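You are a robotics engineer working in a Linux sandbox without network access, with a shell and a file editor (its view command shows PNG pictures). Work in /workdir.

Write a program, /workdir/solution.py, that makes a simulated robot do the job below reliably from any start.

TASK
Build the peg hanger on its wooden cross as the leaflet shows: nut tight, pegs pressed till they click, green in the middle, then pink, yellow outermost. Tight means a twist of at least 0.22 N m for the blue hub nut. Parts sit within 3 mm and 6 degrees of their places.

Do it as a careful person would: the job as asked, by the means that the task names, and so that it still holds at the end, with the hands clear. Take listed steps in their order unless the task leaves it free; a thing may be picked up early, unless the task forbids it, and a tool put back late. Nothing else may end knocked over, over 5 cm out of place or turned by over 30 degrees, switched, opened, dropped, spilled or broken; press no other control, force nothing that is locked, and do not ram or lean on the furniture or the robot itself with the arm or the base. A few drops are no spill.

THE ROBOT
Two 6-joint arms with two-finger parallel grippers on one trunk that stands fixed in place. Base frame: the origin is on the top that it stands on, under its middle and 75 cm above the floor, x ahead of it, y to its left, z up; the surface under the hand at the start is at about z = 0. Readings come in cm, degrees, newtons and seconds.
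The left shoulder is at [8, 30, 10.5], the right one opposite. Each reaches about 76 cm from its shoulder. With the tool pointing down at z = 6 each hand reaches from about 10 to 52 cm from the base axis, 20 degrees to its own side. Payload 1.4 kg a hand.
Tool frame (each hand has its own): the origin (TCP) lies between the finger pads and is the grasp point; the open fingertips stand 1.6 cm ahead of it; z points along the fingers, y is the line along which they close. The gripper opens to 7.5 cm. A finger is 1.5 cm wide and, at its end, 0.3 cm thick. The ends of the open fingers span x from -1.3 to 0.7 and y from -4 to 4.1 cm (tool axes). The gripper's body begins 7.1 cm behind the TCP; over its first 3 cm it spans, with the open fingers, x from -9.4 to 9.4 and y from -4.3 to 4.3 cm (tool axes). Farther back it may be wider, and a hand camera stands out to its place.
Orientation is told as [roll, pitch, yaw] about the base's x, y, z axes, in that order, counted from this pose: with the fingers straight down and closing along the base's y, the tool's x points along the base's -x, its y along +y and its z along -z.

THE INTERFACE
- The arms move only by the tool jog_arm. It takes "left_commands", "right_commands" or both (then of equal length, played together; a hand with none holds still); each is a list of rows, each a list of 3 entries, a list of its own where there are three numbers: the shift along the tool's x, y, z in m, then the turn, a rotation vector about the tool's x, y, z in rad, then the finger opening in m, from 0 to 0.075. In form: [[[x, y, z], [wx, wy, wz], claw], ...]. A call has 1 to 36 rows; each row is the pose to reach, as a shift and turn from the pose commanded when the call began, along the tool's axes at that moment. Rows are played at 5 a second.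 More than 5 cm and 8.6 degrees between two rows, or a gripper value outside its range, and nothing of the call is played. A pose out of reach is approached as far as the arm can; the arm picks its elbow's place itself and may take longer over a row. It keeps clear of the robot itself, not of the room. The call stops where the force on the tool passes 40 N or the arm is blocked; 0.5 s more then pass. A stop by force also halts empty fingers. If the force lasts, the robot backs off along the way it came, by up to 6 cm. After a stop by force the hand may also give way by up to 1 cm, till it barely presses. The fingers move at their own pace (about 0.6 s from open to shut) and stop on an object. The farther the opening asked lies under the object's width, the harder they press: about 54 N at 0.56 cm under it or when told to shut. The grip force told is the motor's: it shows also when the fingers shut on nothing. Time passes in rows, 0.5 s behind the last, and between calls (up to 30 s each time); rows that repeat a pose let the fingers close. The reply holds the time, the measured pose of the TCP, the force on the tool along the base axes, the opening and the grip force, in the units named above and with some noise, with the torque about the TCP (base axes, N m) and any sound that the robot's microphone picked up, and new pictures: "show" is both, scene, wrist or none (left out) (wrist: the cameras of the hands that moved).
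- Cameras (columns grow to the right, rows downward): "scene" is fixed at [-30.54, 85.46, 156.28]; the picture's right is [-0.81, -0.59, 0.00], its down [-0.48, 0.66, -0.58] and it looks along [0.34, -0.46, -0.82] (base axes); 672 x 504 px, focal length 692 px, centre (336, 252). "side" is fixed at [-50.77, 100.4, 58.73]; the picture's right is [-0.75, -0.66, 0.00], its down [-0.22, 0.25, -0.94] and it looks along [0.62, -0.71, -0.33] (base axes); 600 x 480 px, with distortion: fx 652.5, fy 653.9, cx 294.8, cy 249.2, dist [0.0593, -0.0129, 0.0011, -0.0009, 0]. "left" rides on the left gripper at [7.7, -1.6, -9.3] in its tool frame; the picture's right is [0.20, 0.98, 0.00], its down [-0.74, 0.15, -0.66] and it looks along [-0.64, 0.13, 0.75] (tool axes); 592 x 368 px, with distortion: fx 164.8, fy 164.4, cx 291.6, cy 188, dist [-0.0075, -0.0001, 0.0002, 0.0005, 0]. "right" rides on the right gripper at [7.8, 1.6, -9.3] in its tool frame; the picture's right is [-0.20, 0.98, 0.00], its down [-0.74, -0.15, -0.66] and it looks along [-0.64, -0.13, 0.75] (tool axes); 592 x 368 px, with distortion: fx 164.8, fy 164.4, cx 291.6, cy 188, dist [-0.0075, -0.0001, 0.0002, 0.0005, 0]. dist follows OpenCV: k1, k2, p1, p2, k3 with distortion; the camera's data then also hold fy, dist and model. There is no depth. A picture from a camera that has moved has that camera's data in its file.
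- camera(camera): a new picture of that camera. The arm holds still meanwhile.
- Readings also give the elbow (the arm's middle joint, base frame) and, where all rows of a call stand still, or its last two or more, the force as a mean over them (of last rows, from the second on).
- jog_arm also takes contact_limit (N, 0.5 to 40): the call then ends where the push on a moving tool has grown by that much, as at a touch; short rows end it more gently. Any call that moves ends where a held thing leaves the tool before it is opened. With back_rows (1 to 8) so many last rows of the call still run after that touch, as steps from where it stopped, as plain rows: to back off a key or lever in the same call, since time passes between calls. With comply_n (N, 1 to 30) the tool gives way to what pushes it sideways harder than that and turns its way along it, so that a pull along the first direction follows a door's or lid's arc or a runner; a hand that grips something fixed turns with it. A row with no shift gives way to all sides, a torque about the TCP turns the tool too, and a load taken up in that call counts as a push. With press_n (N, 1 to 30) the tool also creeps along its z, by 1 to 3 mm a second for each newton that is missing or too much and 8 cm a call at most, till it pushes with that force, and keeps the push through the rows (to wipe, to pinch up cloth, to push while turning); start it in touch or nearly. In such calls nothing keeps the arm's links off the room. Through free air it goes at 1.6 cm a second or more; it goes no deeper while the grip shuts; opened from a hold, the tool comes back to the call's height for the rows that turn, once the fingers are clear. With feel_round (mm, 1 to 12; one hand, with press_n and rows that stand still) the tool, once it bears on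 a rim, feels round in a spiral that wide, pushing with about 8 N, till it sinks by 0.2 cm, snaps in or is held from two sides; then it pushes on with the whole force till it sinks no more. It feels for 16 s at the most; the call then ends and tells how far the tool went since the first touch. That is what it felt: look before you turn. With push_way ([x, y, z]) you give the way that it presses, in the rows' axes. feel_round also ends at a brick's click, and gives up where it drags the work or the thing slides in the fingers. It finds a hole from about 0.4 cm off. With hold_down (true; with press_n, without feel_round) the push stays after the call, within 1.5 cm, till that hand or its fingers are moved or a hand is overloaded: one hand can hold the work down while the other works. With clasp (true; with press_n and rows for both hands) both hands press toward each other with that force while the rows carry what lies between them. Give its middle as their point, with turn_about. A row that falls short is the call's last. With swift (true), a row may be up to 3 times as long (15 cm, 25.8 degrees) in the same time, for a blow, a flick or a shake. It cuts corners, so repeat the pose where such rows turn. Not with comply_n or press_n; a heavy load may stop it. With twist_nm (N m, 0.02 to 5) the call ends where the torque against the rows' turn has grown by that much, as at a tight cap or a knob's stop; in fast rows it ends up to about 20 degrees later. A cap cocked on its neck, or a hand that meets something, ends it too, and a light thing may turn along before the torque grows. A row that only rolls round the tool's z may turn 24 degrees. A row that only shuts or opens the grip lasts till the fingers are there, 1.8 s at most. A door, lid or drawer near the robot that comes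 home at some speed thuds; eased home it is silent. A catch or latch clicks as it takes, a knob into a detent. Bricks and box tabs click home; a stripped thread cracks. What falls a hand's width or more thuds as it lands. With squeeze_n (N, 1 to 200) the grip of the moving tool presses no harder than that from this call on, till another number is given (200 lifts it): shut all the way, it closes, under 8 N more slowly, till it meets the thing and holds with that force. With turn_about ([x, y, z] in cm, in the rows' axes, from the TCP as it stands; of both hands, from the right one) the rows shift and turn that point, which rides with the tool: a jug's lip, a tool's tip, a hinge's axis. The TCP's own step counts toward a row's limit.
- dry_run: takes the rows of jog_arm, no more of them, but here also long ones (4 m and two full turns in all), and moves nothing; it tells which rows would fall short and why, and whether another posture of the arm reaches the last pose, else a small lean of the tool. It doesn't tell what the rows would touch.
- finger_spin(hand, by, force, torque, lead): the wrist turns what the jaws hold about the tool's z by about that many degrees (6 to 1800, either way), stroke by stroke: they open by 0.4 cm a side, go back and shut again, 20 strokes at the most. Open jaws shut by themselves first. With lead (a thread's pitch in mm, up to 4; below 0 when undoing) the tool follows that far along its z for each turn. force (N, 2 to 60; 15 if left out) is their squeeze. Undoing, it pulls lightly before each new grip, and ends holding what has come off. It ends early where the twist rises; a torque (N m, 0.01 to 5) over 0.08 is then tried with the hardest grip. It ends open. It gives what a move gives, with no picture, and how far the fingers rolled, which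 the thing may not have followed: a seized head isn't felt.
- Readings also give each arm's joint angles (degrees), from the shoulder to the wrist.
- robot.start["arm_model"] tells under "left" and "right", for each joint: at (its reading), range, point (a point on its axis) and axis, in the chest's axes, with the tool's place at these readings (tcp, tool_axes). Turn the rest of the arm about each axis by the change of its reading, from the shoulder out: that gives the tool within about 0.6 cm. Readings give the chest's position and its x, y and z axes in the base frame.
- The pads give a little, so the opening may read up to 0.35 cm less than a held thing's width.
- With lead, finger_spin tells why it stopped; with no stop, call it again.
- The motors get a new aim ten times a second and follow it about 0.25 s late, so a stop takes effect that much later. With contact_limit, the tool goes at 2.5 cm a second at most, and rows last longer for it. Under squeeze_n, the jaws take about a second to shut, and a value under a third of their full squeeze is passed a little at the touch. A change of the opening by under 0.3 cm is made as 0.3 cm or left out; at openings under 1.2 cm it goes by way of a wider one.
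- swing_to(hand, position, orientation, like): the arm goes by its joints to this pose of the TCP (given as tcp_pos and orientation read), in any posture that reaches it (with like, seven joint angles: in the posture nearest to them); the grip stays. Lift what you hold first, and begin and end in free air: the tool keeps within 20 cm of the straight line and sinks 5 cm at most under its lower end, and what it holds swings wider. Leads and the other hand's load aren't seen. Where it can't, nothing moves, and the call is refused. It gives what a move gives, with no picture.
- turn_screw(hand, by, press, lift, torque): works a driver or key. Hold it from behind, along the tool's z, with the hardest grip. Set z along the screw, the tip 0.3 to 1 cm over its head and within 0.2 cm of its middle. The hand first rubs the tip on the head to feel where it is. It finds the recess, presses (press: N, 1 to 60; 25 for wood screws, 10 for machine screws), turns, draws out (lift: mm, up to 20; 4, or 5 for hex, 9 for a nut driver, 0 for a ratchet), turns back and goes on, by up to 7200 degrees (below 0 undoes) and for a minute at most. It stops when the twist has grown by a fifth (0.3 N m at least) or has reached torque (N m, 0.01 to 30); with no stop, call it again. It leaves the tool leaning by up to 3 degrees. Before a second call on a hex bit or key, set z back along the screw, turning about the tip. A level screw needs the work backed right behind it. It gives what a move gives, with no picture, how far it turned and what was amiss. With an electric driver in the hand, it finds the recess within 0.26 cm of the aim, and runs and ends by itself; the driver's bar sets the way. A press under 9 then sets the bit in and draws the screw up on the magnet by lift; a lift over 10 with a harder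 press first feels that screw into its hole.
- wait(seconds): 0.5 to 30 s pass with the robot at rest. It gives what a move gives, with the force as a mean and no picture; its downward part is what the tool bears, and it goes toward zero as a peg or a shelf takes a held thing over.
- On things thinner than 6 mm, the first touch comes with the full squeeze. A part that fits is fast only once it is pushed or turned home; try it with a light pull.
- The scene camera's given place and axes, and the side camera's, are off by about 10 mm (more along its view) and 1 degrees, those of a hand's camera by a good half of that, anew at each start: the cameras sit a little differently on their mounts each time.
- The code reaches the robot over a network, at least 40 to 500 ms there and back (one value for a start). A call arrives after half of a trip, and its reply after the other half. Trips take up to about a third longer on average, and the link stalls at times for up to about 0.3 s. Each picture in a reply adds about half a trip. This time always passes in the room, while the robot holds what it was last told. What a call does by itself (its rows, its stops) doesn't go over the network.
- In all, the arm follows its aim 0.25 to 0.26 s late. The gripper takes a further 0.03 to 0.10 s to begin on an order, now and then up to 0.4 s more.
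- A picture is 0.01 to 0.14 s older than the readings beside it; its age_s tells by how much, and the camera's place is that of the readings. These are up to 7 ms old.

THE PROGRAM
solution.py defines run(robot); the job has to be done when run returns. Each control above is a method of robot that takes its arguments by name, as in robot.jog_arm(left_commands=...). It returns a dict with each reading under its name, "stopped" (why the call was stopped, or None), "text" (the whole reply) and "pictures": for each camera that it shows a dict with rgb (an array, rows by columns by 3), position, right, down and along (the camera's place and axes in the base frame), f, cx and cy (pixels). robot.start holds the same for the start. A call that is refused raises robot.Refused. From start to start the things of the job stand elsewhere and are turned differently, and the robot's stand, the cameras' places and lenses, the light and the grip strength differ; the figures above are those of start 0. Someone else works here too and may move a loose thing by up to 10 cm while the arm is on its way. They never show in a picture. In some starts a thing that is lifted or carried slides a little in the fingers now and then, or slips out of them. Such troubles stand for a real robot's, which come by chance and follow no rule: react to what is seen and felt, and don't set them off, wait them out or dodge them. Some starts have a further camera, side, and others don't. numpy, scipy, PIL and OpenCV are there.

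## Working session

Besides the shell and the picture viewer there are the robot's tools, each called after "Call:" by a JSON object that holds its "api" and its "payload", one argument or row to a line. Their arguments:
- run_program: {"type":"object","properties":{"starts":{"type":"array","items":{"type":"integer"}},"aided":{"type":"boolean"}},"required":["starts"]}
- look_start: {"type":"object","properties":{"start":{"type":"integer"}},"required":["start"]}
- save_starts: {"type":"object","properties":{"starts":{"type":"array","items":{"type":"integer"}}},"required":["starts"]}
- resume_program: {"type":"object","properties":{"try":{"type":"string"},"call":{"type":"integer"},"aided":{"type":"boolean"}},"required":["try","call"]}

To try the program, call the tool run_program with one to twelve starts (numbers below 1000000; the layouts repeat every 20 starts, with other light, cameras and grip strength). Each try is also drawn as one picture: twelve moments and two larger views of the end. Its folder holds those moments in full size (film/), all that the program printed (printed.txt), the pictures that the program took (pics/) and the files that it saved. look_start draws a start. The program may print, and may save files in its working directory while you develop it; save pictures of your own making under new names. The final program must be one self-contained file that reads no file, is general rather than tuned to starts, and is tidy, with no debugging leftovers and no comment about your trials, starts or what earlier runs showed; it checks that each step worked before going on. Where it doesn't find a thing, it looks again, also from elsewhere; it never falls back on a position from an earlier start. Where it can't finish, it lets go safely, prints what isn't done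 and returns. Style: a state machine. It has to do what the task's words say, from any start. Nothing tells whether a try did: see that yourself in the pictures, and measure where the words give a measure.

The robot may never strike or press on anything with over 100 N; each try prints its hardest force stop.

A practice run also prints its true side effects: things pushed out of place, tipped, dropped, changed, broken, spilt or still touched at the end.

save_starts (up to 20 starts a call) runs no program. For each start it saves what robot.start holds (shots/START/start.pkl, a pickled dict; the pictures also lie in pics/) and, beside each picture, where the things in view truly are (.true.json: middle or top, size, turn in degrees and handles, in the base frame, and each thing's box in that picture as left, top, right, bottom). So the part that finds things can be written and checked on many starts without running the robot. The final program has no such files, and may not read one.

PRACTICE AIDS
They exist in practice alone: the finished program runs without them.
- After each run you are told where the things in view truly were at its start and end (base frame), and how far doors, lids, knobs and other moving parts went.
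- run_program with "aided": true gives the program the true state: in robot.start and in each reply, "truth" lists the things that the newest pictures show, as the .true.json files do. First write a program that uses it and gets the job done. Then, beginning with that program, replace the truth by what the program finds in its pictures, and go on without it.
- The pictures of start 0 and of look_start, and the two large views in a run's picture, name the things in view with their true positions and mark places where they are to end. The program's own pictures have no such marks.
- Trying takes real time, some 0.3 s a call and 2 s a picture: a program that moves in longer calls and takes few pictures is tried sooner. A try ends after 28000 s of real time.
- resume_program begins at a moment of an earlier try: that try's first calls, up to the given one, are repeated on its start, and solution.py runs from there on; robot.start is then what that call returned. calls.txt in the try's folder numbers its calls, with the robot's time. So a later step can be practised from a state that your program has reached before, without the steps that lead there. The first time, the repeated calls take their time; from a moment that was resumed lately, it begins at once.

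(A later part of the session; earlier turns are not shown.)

```bash
cd /workdir && cat src/20_kin.py src/30_vision.py
```

```text
# ---------------------------------------------------------------------------
# Kinematics of one arm, in the frame of its shoulder's swing axis
# ---------------------------------------------------------------------------
SHOULDER_OFFSET, UPPER_ARM, FOREARM, FOREARM_OFFSET = 2.0, 26.4, 24.5, 6.0
WRIST, HAND, CRANK = 7.39, 16.64, 4.41
JOINT_AXES = np.array([EZ, EY, EY, EY, -EX, EZ])
JOINT_SKEWS = [np.pad(np.cross(np.eye(3), axis), (0, 1)) for axis in JOINT_AXES]
JOINT_OFFSETS = np.array([(0, 0, 0), (SHOULDER_OFFSET, 0, 0), (0, 0, UPPER_ARM),
                          (-FOREARM_OFFSET, 0, FOREARM), (0, 0, WRIST), (0, 0, 0)])
JOINT_LOW = np.array([-140, -80, 14, -86, -80, -115])
JOINT_HIGH = np.array([140, 110, 160, 87, 80, 115])


def joints_for(tools):
    """Joint angles (degrees) of one tool pose or of a stack of them; NaN where out of reach."""
    x, z = tools[..., :3, 0], tools[..., :3, 2]
    wrist = tools[..., :3, 3] - HAND * z - CRANK * x
    swing = np.arctan2(wrist[..., 1], wrist[..., 0])
    out = np.stack([np.cos(swing), np.sin(swing), 0 * swing], -1)
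    pitch = np.arctan2((z * out).sum(-1), z[..., 2]) % (2 * np.pi)
    r = np.hypot(wrist[..., 0], wrist[..., 1]) - SHOULDER_OFFSET - WRIST * np.sin(pitch)
    h = wrist[..., 2] - WRIST * np.cos(pitch)
    fore = np.hypot(FOREARM, FOREARM_OFFSET)
    cosine = (r * r + h * h - UPPER_ARM ** 2 - fore ** 2) / (2 * UPPER_ARM * fore)
    bend = np.where(np.abs(cosine) < 1, np.arccos(np.clip(cosine, -1, 1)), np.nan)
    shoulder = np.arctan2(r, h) - np.arctan2(fore * np.sin(bend), UPPER_ARM + fore * np.cos(bend))
    elbow = bend + np.arctan2(FOREARM_OFFSET, FOREARM)
    sideways = np.arcsin(np.clip((z * np.cross(EZ, out)).sum(-1), -1, 1))
    zero = np.cos(pitch)[..., None] * out - np.sin(pitch)[..., None] * EZ
    roll = np.arctan2((x * np.cross(z, zero)).sum(-1), (x * zero).sum(-1))
    return np.degrees(np.stack([swing, shoulder, elbow, pitch - shoulder - elbow, sideways, roll], -1))


def leeway(joints):
    """Degrees that the tightest joint has left; negative where a pose is out of reach."""
    return np.nan_to_num(np.minimum(joints - JOINT_LOW, JOINT_HIGH - joints).min(-1), nan=-99)


def chain(joints):
    """Frames of the six joints and of the tool, for one set of angles or for a stack."""
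    frame, frames = np.eye(4), []
    for k in range(6):
        a, skew = np.radians(joints[..., k, None, None]), JOINT_SKEWS[k]
        frame = frame @ (pose(JOINT_OFFSETS[k]) + np.sin(a) * skew + (1 - np.cos(a)) * (skew @ skew))
        frames.append(frame)
    return frames + [frame @ pose((CRANK, 0, HAND))]


def gravity_torques(joints):
    """About what each joint bears of the arm's own weight (N m)."""
    frames = chain(joints)
    at = np.stack([f[..., :3, 3] for f in frames], -2)
    weights = [(1, 0.12, (at[..., 1, :] + at[..., 2, :]) / 2), (2, 0.10, (at[..., 2, :] + at[..., 3, :]) / 2),
               (3, 0.085, at[..., 4, :]), (5, 0.07, at[..., 5, :] + 7 * frames[5][..., :3, 2])]
    return np.stack([sum(w * (np.cross(EZ, p - at[..., k, :]) * (frames[k][..., :3, :3] @ JOINT_AXES[k])).sum(-1)
                         for link, w, p in weights if link >= k) for k in range(6)], -1)


class Calibration:
    """Kalman filter for where the tool truly is, in the board's frame, at given joint readings.

    Its state: six joint offsets, six joint compliances, and small poses of base and tool.
    """
    DOUBT = np.r_[[1.5, 1.5, 1.5, 2.0, 2.5, 2.0], [0.0, 0.2, 0.3, 1.0, 3.0, 0.0],
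                  [3.0, 3.0, 0.2], np.radians([0.7, 0.9, 3.0]), [0.15] * 3, np.radians([0.4] * 3)]
    PLAY = np.r_[[0.07] * 3, np.radians([0.15, 0.15, 0.25])]

    def __init__(self, base, joints):
        """The readings are taken to be right within millimetres in position, but not in angle."""
        self.origin = base
        self.state, self.doubt = np.zeros(24), np.diag(self.DOUBT ** 2)
        slope = self._slope(joints)[:3]
        slope[:, 12:18] = 0
        gain = self.doubt @ slope.T @ np.linalg.inv(slope @ self.doubt @ slope.T + np.eye(3) * 0.5 ** 2)
        self.doubt = self.doubt - gain @ slope @ self.doubt

    def base(self, state=None):
        return self.origin @ from_twist((self.state if state is None else state)[12:18])

    def frames(self, joints, state=None):
        x = self.state if state is None else state
        frames = [self.base(x) @ f for f in chain(joints + x[:6] + x[6:12] * gravity_torques(joints))]
        return frames[:6] + [frames[6] @ from_twist(x[18:])]

    def tool(self, joints, state=None):
        return self.frames(joints, state)[6]

    def joints(self, tools):
        """The joint readings at which the tool has these true poses."""
        joints = free = joints_for(inverse(self.base()) @ tools @ inverse(from_twist(self.state[18:]))) - self.state[:6]
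        for _ in range(2):
            joints = free - self.state[6:12] * gravity_torques(np.nan_to_num(joints))
        return joints

    def _slope(self, joints):
        back = inverse(self.tool(joints))
        return np.array([to_twist(back @ self.tool(joints, self.state + d)) for d in np.eye(24) * 1e-4]).T * 1e4

    def info(self, joints):
        """How well the tool's pose is known at these readings, about its own axes."""
        slope = self._slope(joints)
        return np.linalg.inv(slope @ self.doubt @ slope.T + np.diag(self.PLAY ** 2))

    def learn(self, joints, seen, info):
        """Take in a fit of the tool's pose that had this filter's own forecast as its prior."""
        forecast = self.info(joints)
        gain = self.doubt @ self._slope(joints).T @ forecast
        self.state = self.state + gain @ to_twist(inverse(self.tool(joints)) @ seen)
        self.doubt = (self.doubt - gain @ (np.linalg.inv(forecast) - np.linalg.inv(info)) @ gain.T
                      + np.diag((0.004 * self.DOUBT) ** 2))
# ---------------------------------------------------------------------------
# Vision: outlines of known shapes are matched to colour edges
# ---------------------------------------------------------------------------
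# Per colour: mean and deviation of log(R/G), log(B/G) and log brightness.
COLOUR_MEAN = np.array([
    [0.23, -0.39, 4.72], [-0.06, 0.03, 4.38], [0.41, -0.46, 4.18], [-0.62, 0.50, 4.40],
    [0.04, -0.07, 5.00], [0.73, 0.21, 4.50], [0.26, -1.55, 4.45], [-0.72, -0.72, 4.05],
    [0.08, -0.10, 3.80]])
COLOUR_DEV = np.array([
    [0.05, 0.07, 0.30], [0.05, 0.05, 0.30], [0.08, 0.14, 0.50], [0.22, 0.12, 0.45],
    [0.04, 0.05, 0.38], [0.18, 0.14, 0.40], [0.08, 0.42, 0.40], [0.22, 0.22, 0.35],
    [0.06, 0.07, 0.33]])


def tint(rgb):
    log = np.log(rgb + 6.0)
    return np.stack([log[..., 0] - log[..., 1], log[..., 2] - log[..., 1],
                     np.log(rgb.mean(-1) + 6.0)], -1)


def sample(image, pixels):
    flat = pixels.reshape(-1, pixels.shape[-2], 2).astype(np.float32)
    out = cv2.remap(image, flat[..., 0], flat[..., 1], cv2.INTER_LINEAR, borderMode=cv2.BORDER_REPLICATE)
    return out.reshape(pixels.shape[:-1] + image.shape[2:])


class Picture:
    """An undistorted picture. `pose` is the camera's, in whatever frame the bodies are given."""

    def __init__(self, data, balance=None):
        self.focal = np.array([data['f'], data.get('fy', data['f'])])
        self.centre = np.array([data['cx'], data['cy']])
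        rgb = np.asarray(data['rgb'], np.float32)
        self.size = np.array(rgb.shape[1::-1])
        if data.get('dist') is not None:
            k = np.array([[self.focal[0], 0, self.centre[0]], [0, self.focal[1], self.centre[1]], [0, 0, 1]])
            maps = cv2.initUndistortRectifyMap(k, np.asarray(data['dist'], float), None, k,
                                               rgb.shape[1::-1], cv2.CV_32FC1)
            rgb = cv2.remap(rgb, *maps, cv2.INTER_CUBIC, borderMode=cv2.BORDER_REPLICATE).clip(0, 255)
        self.rgb = rgb
        axes = np.array([data['right'], data['down'], data['along']]).T
        self.told = pose(data['position'], Rotation.from_matrix(axes).as_matrix())
        self.pose = self.told
        self.balance = np.zeros(3) if balance is None else balance

    def project(self, seen):
        """Pixels of points that are given in the camera's frame."""
        return seen[..., :2] / np.maximum(seen[..., 2:], 1e-3) * self.focal + self.centre

    def pixels(self, points):
        return self.project(apply(inverse(self.pose), points))

    def rays(self, pixels):
        flat = (pixels - self.centre) / self.focal
        return unit(np.concatenate([flat, np.ones_like(flat[..., :1])], -1)) @ self.pose[:3, :3].T

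    def inside(self, pixels, margin=0):
        return ((pixels >= margin) & (pixels <= self.size - 1 - margin)).all(-1)

    def on_level(self, pixels, height):
        """Where the rays through these pixels meet a level plane."""
        rays, origin = self.rays(pixels), self.pose[:3, 3]
        return origin + rays * ((height - origin[2]) / np.minimum(rays[..., 2:], -1e-3))

    def chances(self, rgb):
        """Chance of each colour class (the last: none of them) for these RGB values."""
        z = (tint(rgb)[..., None, :] - self.balance - COLOUR_MEAN) / COLOUR_DEV
        like = (1 + (z * z).sum(-1) / 8) ** -5.5 / COLOUR_DEV.prod(1) ** 0.5
        like = np.concatenate([like, np.full_like(like[..., :1], 0.02)], -1)
        return like / like.sum(-1, keepdims=True)

    def render(self, bodies, pixels):
        """Distance, colour and body index of what the model shows at these pixels."""
        rays, origin = self.rays(pixels), self.pose[:3, 3]
        depth = np.full(len(rays), np.inf)
        colour, owner = np.full(len(rays), OTHER), np.full(len(rays), -1)
        for index, (shape, place) in enumerate(bodies):
            distance, solid = shape.cast(apply(inverse(place), origin), rays @ place[:3, :3])
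            nearer = distance < depth
            depth[nearer], colour[nearer], owner[nearer] = distance[nearer], shape.colours[solid[nearer]], index
        return depth, colour, owner

    def marks(self, bodies, step):
        """A grid of pixels with the point, colour and body that the model shows at each."""
        pixels = np.stack(np.meshgrid(*(np.arange(step / 2, n, step) for n in self.size)), -1).reshape(-1, 2)
        depth, colour, owner = self.render(bodies, pixels)
        hit = owner >= 0
        return pixels[hit], self.pose[:3, 3] + self.rays(pixels[hit]) * depth[hit, None], colour[hit], owner[hit]

    def rebalance(self, bodies):
        """Take the colour cast and exposure from where mat and table should show."""
        pixels, _, colour, _ = self.marks(bodies, 12)
        off = tint(sample(self.rgb, pixels)) - COLOUR_MEAN[np.minimum(colour, DARK)]
        casts = [np.median(off[colour == c], 0) for c in (MAT, TABLE) if (colour == c).sum() > 25]
        if casts:
            self.balance = np.clip(np.mean(casts, 0), (-0.15, -0.2, -0.6), (0.15, 0.2, 0.6))

    def outline(self, bodies, index, spacing):
        """Visible outline of one body: edge point numbers, pixels, outward normals, both colours."""
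        shape, place = bodies[index]
        to_camera = inverse(self.pose) @ place
        facing = shape.normals @ inverse(to_camera)[:3, 3] > shape.offsets
        ids = np.flatnonzero(facing[shape.edges[:, 2]] != facing[shape.edges[:, 3]])
        seen = apply(to_camera, shape.points[ids])
        pixels = self.project(seen)
        keep = np.flatnonzero((seen[:, 2] > 1.5) & self.inside(pixels, 4))
        cells = np.c_[pixels[keep] // spacing, shape.edges[ids[keep], 4]].astype(int) @ [1, 1000, 1000000]
        keep = keep[np.unique(cells, return_index=True)[1]]
        ids, seen, pixels = ids[keep], seen[keep], pixels[keep]
        along = self.project(seen + 0.01 * shape.tangents[ids] @ to_camera[:3, :3].T) - pixels
        normals = unit(np.c_[along[:, 1], -along[:, 0]] + 1e-12)
        behind = np.where(facing[shape.edges[ids, 2]], shape.edges[ids, 3], shape.edges[ids, 2])
        front = shape.edges[ids, 2] + shape.edges[ids, 3] - behind
        outward = (shape.normals[front] + shape.normals[behind]) @ to_camera[:3, :3].T
        grazing = unit(np.cross(seen, shape.tangents[ids] @ to_camera[:3, :3].T))
        grazing *= np.sign((grazing * outward).sum(1))[:, None]
        normals *= np.sign(((self.project(seen + 0.01 * grazing) - pixels) * normals).sum(1))[:, None]
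        probes = pixels[:, None] + np.array([-2.0, -0.4, 0.4, 2.2])[:, None] * normals[:, None]
        depth, colour, owner = (a.reshape(-1, 4) for a in self.render(bodies, probes.reshape(-1, 2)))
        range_ = np.linalg.norm(seen, axis=1)
        own = shape.colours[shape.edges[ids, 4]]
        keep = ((owner[:, 1] == index) & (colour[:, 0] == own) & (colour[:, 1] == own)
                & (colour[:, 2] != own) & (colour[:, 3] == colour[:, 2]) & (depth[:, 2] > range_ - 0.6)
                & (depth[:, 1] > range_ - 2.0))
        return ids[keep], pixels[keep], normals[keep], own[keep], colour[keep, 2]

    def match(self, bodies, index, reach, spacing=4):
        """Seek each outline point's edge within `reach` pixels. Weight 0 marks a miss."""
        ids, pixels, normals, inner, outer = self.outline(bodies, index, spacing)
        count = len(ids)
        if not count:
            return ids, pixels, normals, np.zeros(0)
        half = int(np.ceil(reach * 2))
        steps = np.arange(-half - 5, half + 6) / 2
        line = pixels[:, None] + steps[:, None] * normals[:, None]
        side = normals[:, None, ::-1] * [1, -1]
        rgb = sum(sample(self.rgb, line + k * side) for k in (-1, 0, 1)) / 3
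        rgb = ndimage.uniform_filter1d(rgb, 3, axis=1, mode='nearest'), rgb
        chance, rows = self.chances(rgb[0]), np.arange(count)
        is_inner = chance[rows, :, inner]
        is_outer = np.where((outer == OTHER)[:, None], 1 - is_inner, chance[rows, :, outer])
        before, after = slice(1, -9), slice(9, -1)
        score = (np.maximum(is_inner[:, before] - is_inner[:, after], 0)
                 * (0.25 + 0.75 * np.maximum(is_outer[:, after] - is_outer[:, before], 0)))
        jump = np.linalg.norm(rgb[0][:, 7:-3] - rgb[0][:, 3:-7], axis=2)
        best = (score * np.sqrt(jump) * (1 - 0.4 * (steps[5:-5] / max(reach, 3)) ** 2)).argmax(1)
        window = rgb[1][rows[:, None], best[:, None] + np.arange(11)]
        a, b = window[:, :2].mean(1), window[:, -2:].mean(1)
        contrast = np.linalg.norm(a - b, axis=1) + 1e-6
        cover = ((window[:, 2:9] - b[:, None]) * (a - b)[:, None]).sum(2) / contrast[:, None] ** 2
        offset = steps[5 + best] + 0.5 * cover.clip(-0.15, 1.15).sum(1) - 1.75
        weight = np.where(score[rows, best] > 0.12, np.minimum(score[rows, best] * 2, 1), 0)
        return ids, pixels + offset[:, None] * normals, normals, weight * np.minimum(contrast / 20, 1)


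class Fit:
    """Pose of a rigid group of bodies that best explains the pictures.

    views: (picture, the other bodies in it). The prior is `place`, known as well as `info`
    says about the axes of `frame`. The first `traced` bodies of the group are matched.
    """

    def __init__(self, views, group, place, info, frame=None, reaches=(8, 4, 2.5), traced=1,
                 spacing=3, start=None):
        frame = place if frame is None else frame
        rest = inverse(frame) @ place
        x = np.zeros(6) if start is None else to_twist(inverse(frame) @ start @ inverse(rest))
        for reach in reaches:
            now, found = frame @ from_twist(x) @ rest, []
            for picture, others in views:
                bodies = [(shape, now @ local) for shape, local in group] + others
                parts = [picture.match(bodies, k, reach, spacing) for k in range(traced)]
                points = np.vstack([apply(rest @ group[k][1], group[k][0].points[part[0]])
                                    for k, part in enumerate(parts)])
                found.append((picture, points, *(np.concatenate([p[j] for p in parts]) for j in (1, 2, 3))))
            for scale in np.geomspace(max(reach / 2, 0.7), max(reach / 8, 0.45), 5):
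                miss, slope, weight = (np.concatenate(a) for a in zip(*(self._misses(frame, x, *f) for f in found)))
                trust = weight / (1 + (miss / scale) ** 2) ** 1.5 / max(scale, 0.8) ** 2
                self.info = info + slope.T @ (slope * trust[:, None])
                x = x - np.linalg.solve(self.info, slope.T @ (trust * miss) + info @ x)
        self.place, self.twist = frame @ from_twist(x) @ rest, x
        self.hits = int(((weight > 0.1) & (np.abs(miss) < 1.0)).sum())
        self.support = self.hits / max(len(miss), 1)
        self.surprise = np.sqrt(x @ info @ x)

    @staticmethod
    def _misses(frame, x, picture, points, pixels, normals, weight):
        to_camera = inverse(picture.pose) @ frame
        turned = points @ from_twist(x)[:3, :3].T
        seen = apply(to_camera, turned + x[:3])
        scaled = normals * picture.focal / seen[:, 2:]
        pull = np.c_[scaled, -(scaled * seen[:, :2]).sum(1) / seen[:, 2]] @ to_camera[:3, :3]
        return ((picture.project(seen) - pixels) * normals).sum(1), np.hstack([pull, np.cross(turned, pull)]), weight
```

```bash
cd /workdir && cat src/35_find.py src/40_hand.py src/45_cell.py
```

```text
# ---------------------------------------------------------------------------
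# Vision: finding things without a close guess
# ---------------------------------------------------------------------------
def board_guesses(pictures, count=4):
    """Likely poses of the board in the robot's frame, from the colours around its outline."""
    marks = [((x, y, MAT_TOP), MAT) for x in np.linspace(-11.5, 11.5, 7) for y in np.linspace(-34, 34, 18)
             if abs(y) > 14 or abs(x) > 5]
    marks += [((x, y, 0), TABLE) for x in (-19, -15.5, 15.3) for y in np.linspace(-36, 36, 19)]
    marks += [((x, y, 0), TABLE) for x in np.linspace(-14, 6, 8) for y in (-42, -38, 38, 42)]
    marks += [((x, y, HUB_TOP), BLUE) for r in (1.5, 3.5) for x, y in arc(0, 0, r)]
    marks += [(apply(q, (r, 0, z)), WOOD) for q in QUARTERS for r in (6, 8.5, 11) for z in (3, 6.5)]
    points, colours = np.array([m[0] for m in marks], float), np.array([m[1] for m in marks])
    grid = np.array(list(itertools.product(np.arange(20, 48, 1.25), np.arange(-22, 28, 1.25))))
    maps = [cv2.GaussianBlur(p.chances(p.rgb[::2, ::2]).astype(np.float32), None, 1.5) for p in pictures]
    scored = []
    for yaw in np.arange(-30, 31, 3):
        world = points @ rot(EZ, yaw).T + np.c_[grid, 0 * grid[:, 0]][:, None]
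        score = np.zeros(len(grid))
        for picture, chance in zip(pictures, maps):
            pixels = picture.pixels(world)
            shown = picture.inside(pixels, 1)
            cell = np.where(shown[..., None], pixels / 2, 0).astype(int)
            here = chance[cell[..., 1], cell[..., 0]]
            right = np.take_along_axis(here, colours[None, :, None], 2)[..., 0]
            wrong = here[..., :WHITE].sum(2) - right
            score += (shown * (right - 1.5 * wrong)).sum(1)
        scored += [(s, x, y, yaw) for s, (x, y) in zip(score, grid)]
    guesses = []
    for _, x, y, yaw in sorted(scored, reverse=True)[:2000]:
        place = pose((x, y, 0), rot(EZ, yaw))
        if len(guesses) < count and all(max(np.divide(gap(place, g), (3, 7))) > 1 for g in guesses):
            guesses.append(place)
    return guesses


def colour_search(picture, others, place, info, seed):
    """Pose of the board near `place` whose colours agree best with the picture.

    `info` tells how well `place` is known, about the axes of the frame that it is given in.
    """
    random, doubt = np.random.default_rng(seed), np.linalg.inv(info)
    chance = picture.chances(cv2.blur(picture.rgb, (3, 3))[::2, ::2]).astype(np.float32)
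    pixels, _, _, _ = picture.marks(others, 2)
    chance[tuple((pixels[:, ::-1] / 2).astype(int).T)] = 0
    worth = 2 * chance - chance[..., :WHITE].sum(2, keepdims=True)
    to_camera, best = inverse(picture.pose), np.zeros((1, 6))
    for count, scale, blur in ((6000, 1.0, 5), (2500, 0.4, 4), (2000, 0.2, 2.5), (1500, 0.1, 1.5)):
        now = from_twist(best[0]) @ place
        _, points, colour, _ = picture.marks([(BOARD, now), (ROOM, now)], 7)
        chosen = np.concatenate([random.permutation(np.flatnonzero(colour == c))[:n]
                                 for c, n in ((TABLE, 100), (MAT, 150), (WOOD, 100), (BLUE, 50))])
        points = apply(inverse(from_twist(best[0])), points[chosen])
        twists = best[random.integers(len(best), size=count)] + scale * random.multivariate_normal(
            np.zeros(6), doubt, count)
        turns = to_camera[:3, :3] @ Rotation.from_rotvec(twists[:, 3:]).as_matrix()
        pixels = picture.project(points @ turns.transpose(0, 2, 1) + apply(to_camera, twists[:, None, :3]))
        shown = picture.inside(pixels, 1)
        cell = np.where(shown[..., None], pixels / 2, 0).astype(int)
        smooth = ndimage.gaussian_filter(worth, (blur, blur, 0))
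        score = (shown * smooth[cell[..., 1], cell[..., 0], colour[chosen]]).sum(1)
        best = twists[np.argsort(((twists @ info) * twists).sum(1) - score)[:25]]
    return from_twist(best[0]) @ place
# ---------------------------------------------------------------------------
# One arm with its gripper and camera
# ---------------------------------------------------------------------------
LINK_BALLS = 12


class Trouble(Exception):
    """A step went wrong; the state machine decides how to go on."""


class Hand:
    def __init__(self, cell, side):
        self.cell, self.side = cell, side
        start = cell.readings
        chest = pose(start['chest position'], np.array(start['chest axes']).T)
        self.shoulder = chest @ pose((*start['arm_model'][side]['point'][0][:2], 0))
        self.mount = inverse(self.read()) @ Picture(start['pictures'][side]).told
        self.mount_info, self.balance = spread(0.6, 0.6), np.zeros(3)
        self.calibration, self.bias = None, np.eye(4)
        self.opening, self.shot = 7.5, start['pictures'][side]
        self.part, self.grip = None, None

    # --- where it is -------------------------------------------------------
    def reading(self, name):
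        return self.cell.readings[f'{self.side}_{name}']

    def read(self):
        turn = Rotation.from_euler('xyz', self.reading('orientation'), degrees=True).as_matrix()
        return pose(self.reading('tcp_pos'), turn @ TOOL_DOWN)

    def joints(self):
        return joints_for(inverse(self.shoulder) @ self.read())

    def tool(self):
        return self.calibration.tool(self.joints()) @ self.bias

    def held(self):
        return self.tool() @ self.grip

    def bodies(self, tool):
        own = [(gripper_shape(self.reading('width')), tool)]
        return own + ([(self.part.kind.shape, tool @ self.grip)] if self.part else [])

    def balls(self, joints, width, loaded=False):
        """Centres (poses by balls by 3) and radii of the balls that cover hand and links."""
        frames = self.calibration.frames(joints)
        balls = gripper_balls(width, self.mount[:3, 3])
        if loaded and self.part:
            balls = np.vstack([balls, np.c_[apply(self.grip, self.part.kind.balls[:, :3]), self.part.kind.balls[:, 3]]])
        at = [f[:, None, :3, 3] for f in frames]
        links = [at[k] + (at[k + 1] - at[k]) * s for k in (1, 2, 3) for s in (0.1, 0.4, 0.7, 1)]
        centres = np.concatenate([balls[:, :3] @ frames[6][:, :3, :3].transpose(0, 2, 1) + at[6]] + links, 1)
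        return centres, np.r_[balls[:, 3], np.full(LINK_BALLS, 4.8)]

    def free(self, joints, obstacles, width, loaded=False):
        """Free space (cm) around each ball at each of these joint readings, and the balls."""
        centres, radii = self.balls(joints, width, loaded)
        free = obstacles.distance(centres.reshape(-1, 3)).reshape(len(joints), -1)
        foot = self.calibration.base()[:3, 3] - np.outer((0, 4, 8), EZ)
        own = np.concatenate([centres[:, -LINK_BALLS:-LINK_BALLS + 4], np.tile(foot, (len(joints), 1, 1))], 1)
        near = np.linalg.norm(centres[:, :-LINK_BALLS, None] - own[:, None], axis=3).min(2) - 5.2
        free[:, :-LINK_BALLS] = np.minimum(free[:, :-LINK_BALLS], near)
        return free - radii, centres, radii

    def clearance(self, joints, obstacles, width):
        """Least free space at each of these joint readings, with its load and the other arm."""
        free, centres, radii = self.free(joints, obstacles, width, True)
        other = self.cell.other(self)
        theirs, sizes = other.balls(other.joints()[None], other.reading('width'), True)
        mine, big = (radii > 1) | (np.arange(len(radii)) % 6 == 0), (sizes > 1) | (np.arange(len(sizes)) % 6 == 0)
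        apart = np.linalg.norm(centres[:, mine, None] - theirs[0, big], axis=3) - radii[mine, None] - sizes[big]
        return np.minimum(free.min(1), apart.min((1, 2)) - 2.5)

    def spare(self, joints, obstacles, width):
        """Least free space of a working hand; its finger tips may come much nearer than the rest."""
        free, _, radii = self.free(joints, obstacles, width)
        return np.where(radii < 0.2, 6 * free, np.where(radii < 1.2, 2 * free, free)).min()

    # --- seeing ------------------------------------------------------------
    def picture(self):
        """The newest picture of its camera, posed in the tool's frame."""
        if self.shot is None:
            self.shot = self.cell.robot.camera(camera=self.side)['pictures'][self.side]
        picture = Picture(self.shot, self.balance)
        picture.pose, self.shot = self.mount, None
        return picture

    def find_mount(self):
        """Correct the camera's place on the hand by the outline of the fingers."""
        picture, fingers = self.picture(), [(gripper_shape(self.reading('width')), pose())]
        fits = []
        for shift in ((0, 0, 0), (0.8, 0, 0), (-0.8, 0, 0), (0, 0.8, 0), (0, -0.8, 0)):
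            fits.append(Fit([(picture, [])], fingers, pose(), self.mount_info, self.mount,
                            (20, 12, 6, 3, 2), start=pose(shift)))
            if fits[-1].support > 0.85:
                break
        fit = max(fits, key=lambda f: f.support)
        if fit.support > 0.6:
            self.mount, self.mount_info = inverse(fit.place) @ self.mount, fit.info
        return fit.support > 0.6

    def look(self, lost=False):
        """Take a picture, locate the tool by the board in it, and pose it in the board's frame."""
        picture, joints = self.picture(), self.joints()
        forecast, info = inverse(self.calibration.tool(joints)), self.calibration.info(joints)
        own, group = self.bodies(pose()), self.cell.bodies(self)
        fit, start = None, forecast
        for attempt in range(3 if lost else 2):
            if lost:
                start = colour_search(picture, own, forecast, info / 1.5, attempt)
            picture.rebalance(own + [(shape, start @ place) for shape, place in group])
            reaches = (16, 10, 6, 3, 2) if lost or attempt else (7, 3.5, 2)
            new = Fit([(picture, own)], group, forecast, info, pose(), reaches, start=start)
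            fit = new if fit is None or new.hits > fit.hits else fit
            if fit.support > 0.7:
                break
        picture.located = fit.support > (0.7 if lost else 0.5) and fit.hits > (200 if lost else 40)
        if picture.located:
            self.calibration.learn(joints, inverse(fit.place), fit.info)
            self.bias = inverse(fit.place @ self.calibration.tool(joints))
            self.balance = picture.balance
        picture.tool = self.tool()
        picture.pose, picture.hands = picture.tool @ self.mount, self.cell.grippers()
        self.cell.note('look', self, picture, fit)  # DEV
        return picture

    # --- moving ------------------------------------------------------------
    def play(self, path, hold=0, show=False, **options):
        """Run through these joint readings; returns whether the last of them was come to."""
        if np.isnan(path).any():
            raise Trouble(f'a pose is out of the {self.side} hand\'s reach')
        targets = list(self.shoulder @ chain(np.vstack([path] + [path[-1]] * hold))[-1])
        while targets:
            back = inverse(self.read())
            twists = list(itertools.takewhile(lambda x: np.linalg.norm(x[3:]) < 2.6,
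                                              (to_twist(back @ t) for t in targets[:36])))
            targets = targets[len(twists):]
            if not self.jog(twists, show and not targets, **options):
                return False
        return True

    def jog(self, twists, show=False, **options):
        rows = [[(x[:3] / 100).tolist(), x[3:].tolist(), self.opening / 100] for x in twists]
        reply = self.cell.call('jog_arm', show='wrist' if show else 'none', **{f'{self.side}_commands': rows}, **options)
        self.shot = (reply.get('pictures') or {}).get(self.side)
        return not reply['stopped'] and 'out of reach' not in reply['text']

    def glide(self, target, step=1.5, **options):
        """Move straight to a true pose of the tool, `step` cm a row."""
        now = self.tool()
        length, turn = gap(now, target)
        count = int(max(length / step, turn / 5)) + 1
        twist = to_twist(inverse(now) @ target)
        tools = np.array([now @ from_twist(twist * k / count) for k in range(1, count + 1)])
        return self.play(self.calibration.joints(tools @ inverse(self.bias)), **options)

    def press(self, way, force, **options):
        """Push along a direction of the board's frame till the tool sinks no more."""
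        ahead = self.calibration.joints(shifted(self.tool(), way) @ inverse(self.bias))
        along = unit((inverse(self.read()) @ self.shoulder @ chain(ahead)[-1])[:3, 3])
        return self.jog([np.zeros(6)] * options.pop('rows', 3), press_n=force, push_way=along.tolist(), **options)

    def fingers(self, opening, **options):
        self.opening = opening
        return self.jog([np.zeros(6)], **options)

    def route(self, goal):
        """Joint readings, a row apart, that lead to `goal` clear of everything."""
        start, obstacles = self.joints(), self.cell.obstacles()
        width, best = max(self.opening, self.reading('width')), None
        ends = self.clearance(np.array([start, goal]), obstacles, width)
        for lifts in sorted(itertools.product((0, 7, 14, 22, 32), repeat=2), key=sum):
            stops = [start, start - lifts[0] * np.eye(6)[1], goal - lifts[1] * np.eye(6)[1], goal]
            path = np.vstack([np.linspace(a, b, 2 + int(np.abs((b - a) * (1, 1, 1, 0.6, 0.6, 0.3)).max() / 1.2))[1:]
                              for a, b in zip(stops, stops[1:])])
            steps = np.diff(self.balls(np.vstack([start, path]), width, True)[0][:, :-LINK_BALLS], axis=0)
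            way = np.linalg.norm(steps, axis=2).max(1).cumsum()
            need = np.minimum(np.minimum(ends[0] - 0.2 + 0.1 * way, ends[1] - 0.2 + 0.1 * (way[-1] - way)), 2.5)
            free = self.clearance(path, obstacles, width)
            if best is None or (free - need).min() > best[0]:
                best = (free - need).min(), path, free
            if best[0] > -0.05:
                break
        margin, path, free = best
        if margin < -0.05 and free.min() < min(ends.min() - 0.6, 0.3):
            raise Trouble(f'the {self.side} hand finds no clear way')
        tools = chain(np.vstack([start, path]))[-1]
        steps = np.array([gap(a, b) for a, b in zip(tools, tools[1:])])
        rows = np.r_[0, np.maximum(steps[:, 0] / np.clip(1 + free, 1.2, 4.0), steps[:, 1] / 7).cumsum()]
        at = np.linspace(0, rows[-1], int(rows[-1]) + 2)[1:]
        return np.array([np.interp(at, rows, column) for column in np.vstack([start, path]).T]).T

    def travel(self, target, show=False):
        """Go to a true pose of the tool through free air."""
        self.bias, goal = np.eye(4), self.calibration.joints(target)
        if leeway(goal) < -0.9:
            raise Trouble(f'a pose is out of the {self.side} hand\'s reach')
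        if not self.play(self.route(goal), hold=2 if show else 0, show=show):
            raise Trouble(f'the {self.side} hand was stopped on its way')

    def viewpoint(self, spot, distance, roll=0, room=2.5):
        """A free pose from which the camera sees `spot` past the finger tips."""
        out = unit((spot - self.calibration.base()[:3, 3]) * (1, 1, 0))
        choices = [(tilt / 10 + abs(turn - roll) / 20 + (d - distance) / 2,
                    pose(spot, rot(np.cross(out, EZ), tilt) @ rot(EZ, heading(out) - turn) @ TOOL_DOWN) @ pose((0, 0, -d)))
                   for tilt in range(0, 61, 6) for turn in range(-100, 101, 20) for d in distance + np.arange(0, 13, 3)]
        tools = np.array([tool for _, tool in sorted(choices, key=lambda c: c[0])])
        joints = self.calibration.joints(tools)
        tools, joints = tools[leeway(joints) > 5], joints[leeway(joints) > 5]
        obstacles = self.cell.obstacles()
        for k in range(0, len(tools), 20):
            free = self.clearance(joints[k:k + 20], obstacles, self.opening) > room
            if free.any():
                return tools[k + free.argmax()]
        raise Trouble(f'the {self.side} hand finds no place to look from')
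# ---------------------------------------------------------------------------
# The robot and everything that it knows of
# ---------------------------------------------------------------------------
class Cell:
    def __init__(self, robot):
        self.robot, self.readings = robot, robot.start
        self.hands = [Hand(self, side) for side in ('left', 'right')]
        self.parts = []

    def call(self, control, **arguments):
        for hand in self.hands:
            hand.shot = None
        try:
            self.readings = getattr(self.robot, control)(**arguments)
        except self.robot.Refused as refusal:
            raise Trouble(f'{control} was refused: {refusal}') from refusal
        return self.readings

    def other(self, hand):
        return self.hands[hand is self.hands[0]]

    def lying(self, without=None):
        held = [hand.part for hand in self.hands]
        return [part for part in self.parts if part is not without and part not in held]

    def bodies(self, viewer=None, without=None):
        """All that shows in pictures, the board first; of the hands only the viewer's fellow."""
        bodies = [(BOARD, pose()), (ROOM, pose())] + [(p.kind.shape, p.place) for p in self.lying(without)]
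        return bodies + (self.other(viewer).bodies(self.other(viewer).tool()) if viewer else [])

    def grippers(self):
        return [hand.bodies(hand.tool())[0] for hand in self.hands]

    def obstacles(self, without=None):
        middle = np.mean([hand.calibration.base()[:2, 3] for hand in self.hands], 0)
        solids = FURNITURE + [prism(arc(*middle, 7, n=8), 0, 90, OTHER)]
        solids += [moved(solid, part.place) for part in self.lying(without) for solid in part.kind.hull]
        return Shape([solid[:3] + (False,) for solid in solids])

    def measure(self, part, pictures, info, frame=None, reaches=(8, 4, 2.5), place=None):
        """Fit one part to pictures that are posed in the board's frame."""
        others = self.bodies(without=part)
        return Fit([(picture, others + picture.hands) for picture in pictures], [(part.kind.shape, pose())],
                   part.place if place is None else place, info, frame, reaches, spacing=2)

    def plans(self, hand, part, seats, lift):
        """Ways for this hand to take a part and set it on one of the seats, the best first.

        Each is (cost, tool pose in the part's frame, width between the pads, part's pose when seated).
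        """
        kind, found = part.kind, []
        ends = np.array([seat @ turn for seat in seats for turn in kind.turns])

        def room(tools, rise):
            return np.minimum(*(leeway(hand.calibration.joints(t)) for t in (tools, shifted(tools, rise * EZ))))

        takes, puts = part.place @ kind.grasps, ends[:, None] @ kind.grasps
        left = np.minimum(room(takes, kind.hover), room(puts, lift))
        costs = kind.costs + 4 / np.maximum(left, 1) + 100 * (left < 1.5)
        obstacles, known = self.obstacles(part), {}

        def free(key, tool, width, rises):
            if key not in known:
                joints = hand.calibration.joints(np.array([shifted(tool, rise * EZ) for rise in rises]))
                known[key] = hand.spare(joints, obstacles, width)
            return known[key]

        for end, grasp in zip(*np.unravel_index(np.argsort(costs, axis=None)[:400], costs.shape)):
            if costs[end, grasp] > min([100] + [plan[0] for plan in found]):
                break
            width = kind.widths[grasp]
            spare = free(grasp, takes[grasp], width + 1.6, (0, kind.hover / 2, kind.hover))
            if spare > 0:
                spare = min(spare, free((end, grasp), puts[end, grasp], width + 1.0, (0, lift)))
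            if spare > 0:
                found.append((costs[end, grasp] + 4 * max(0, 1 - spare) ** 2, kind.grasps[grasp], width, ends[end]))
        return sorted(found, key=lambda plan: plan[0])
```

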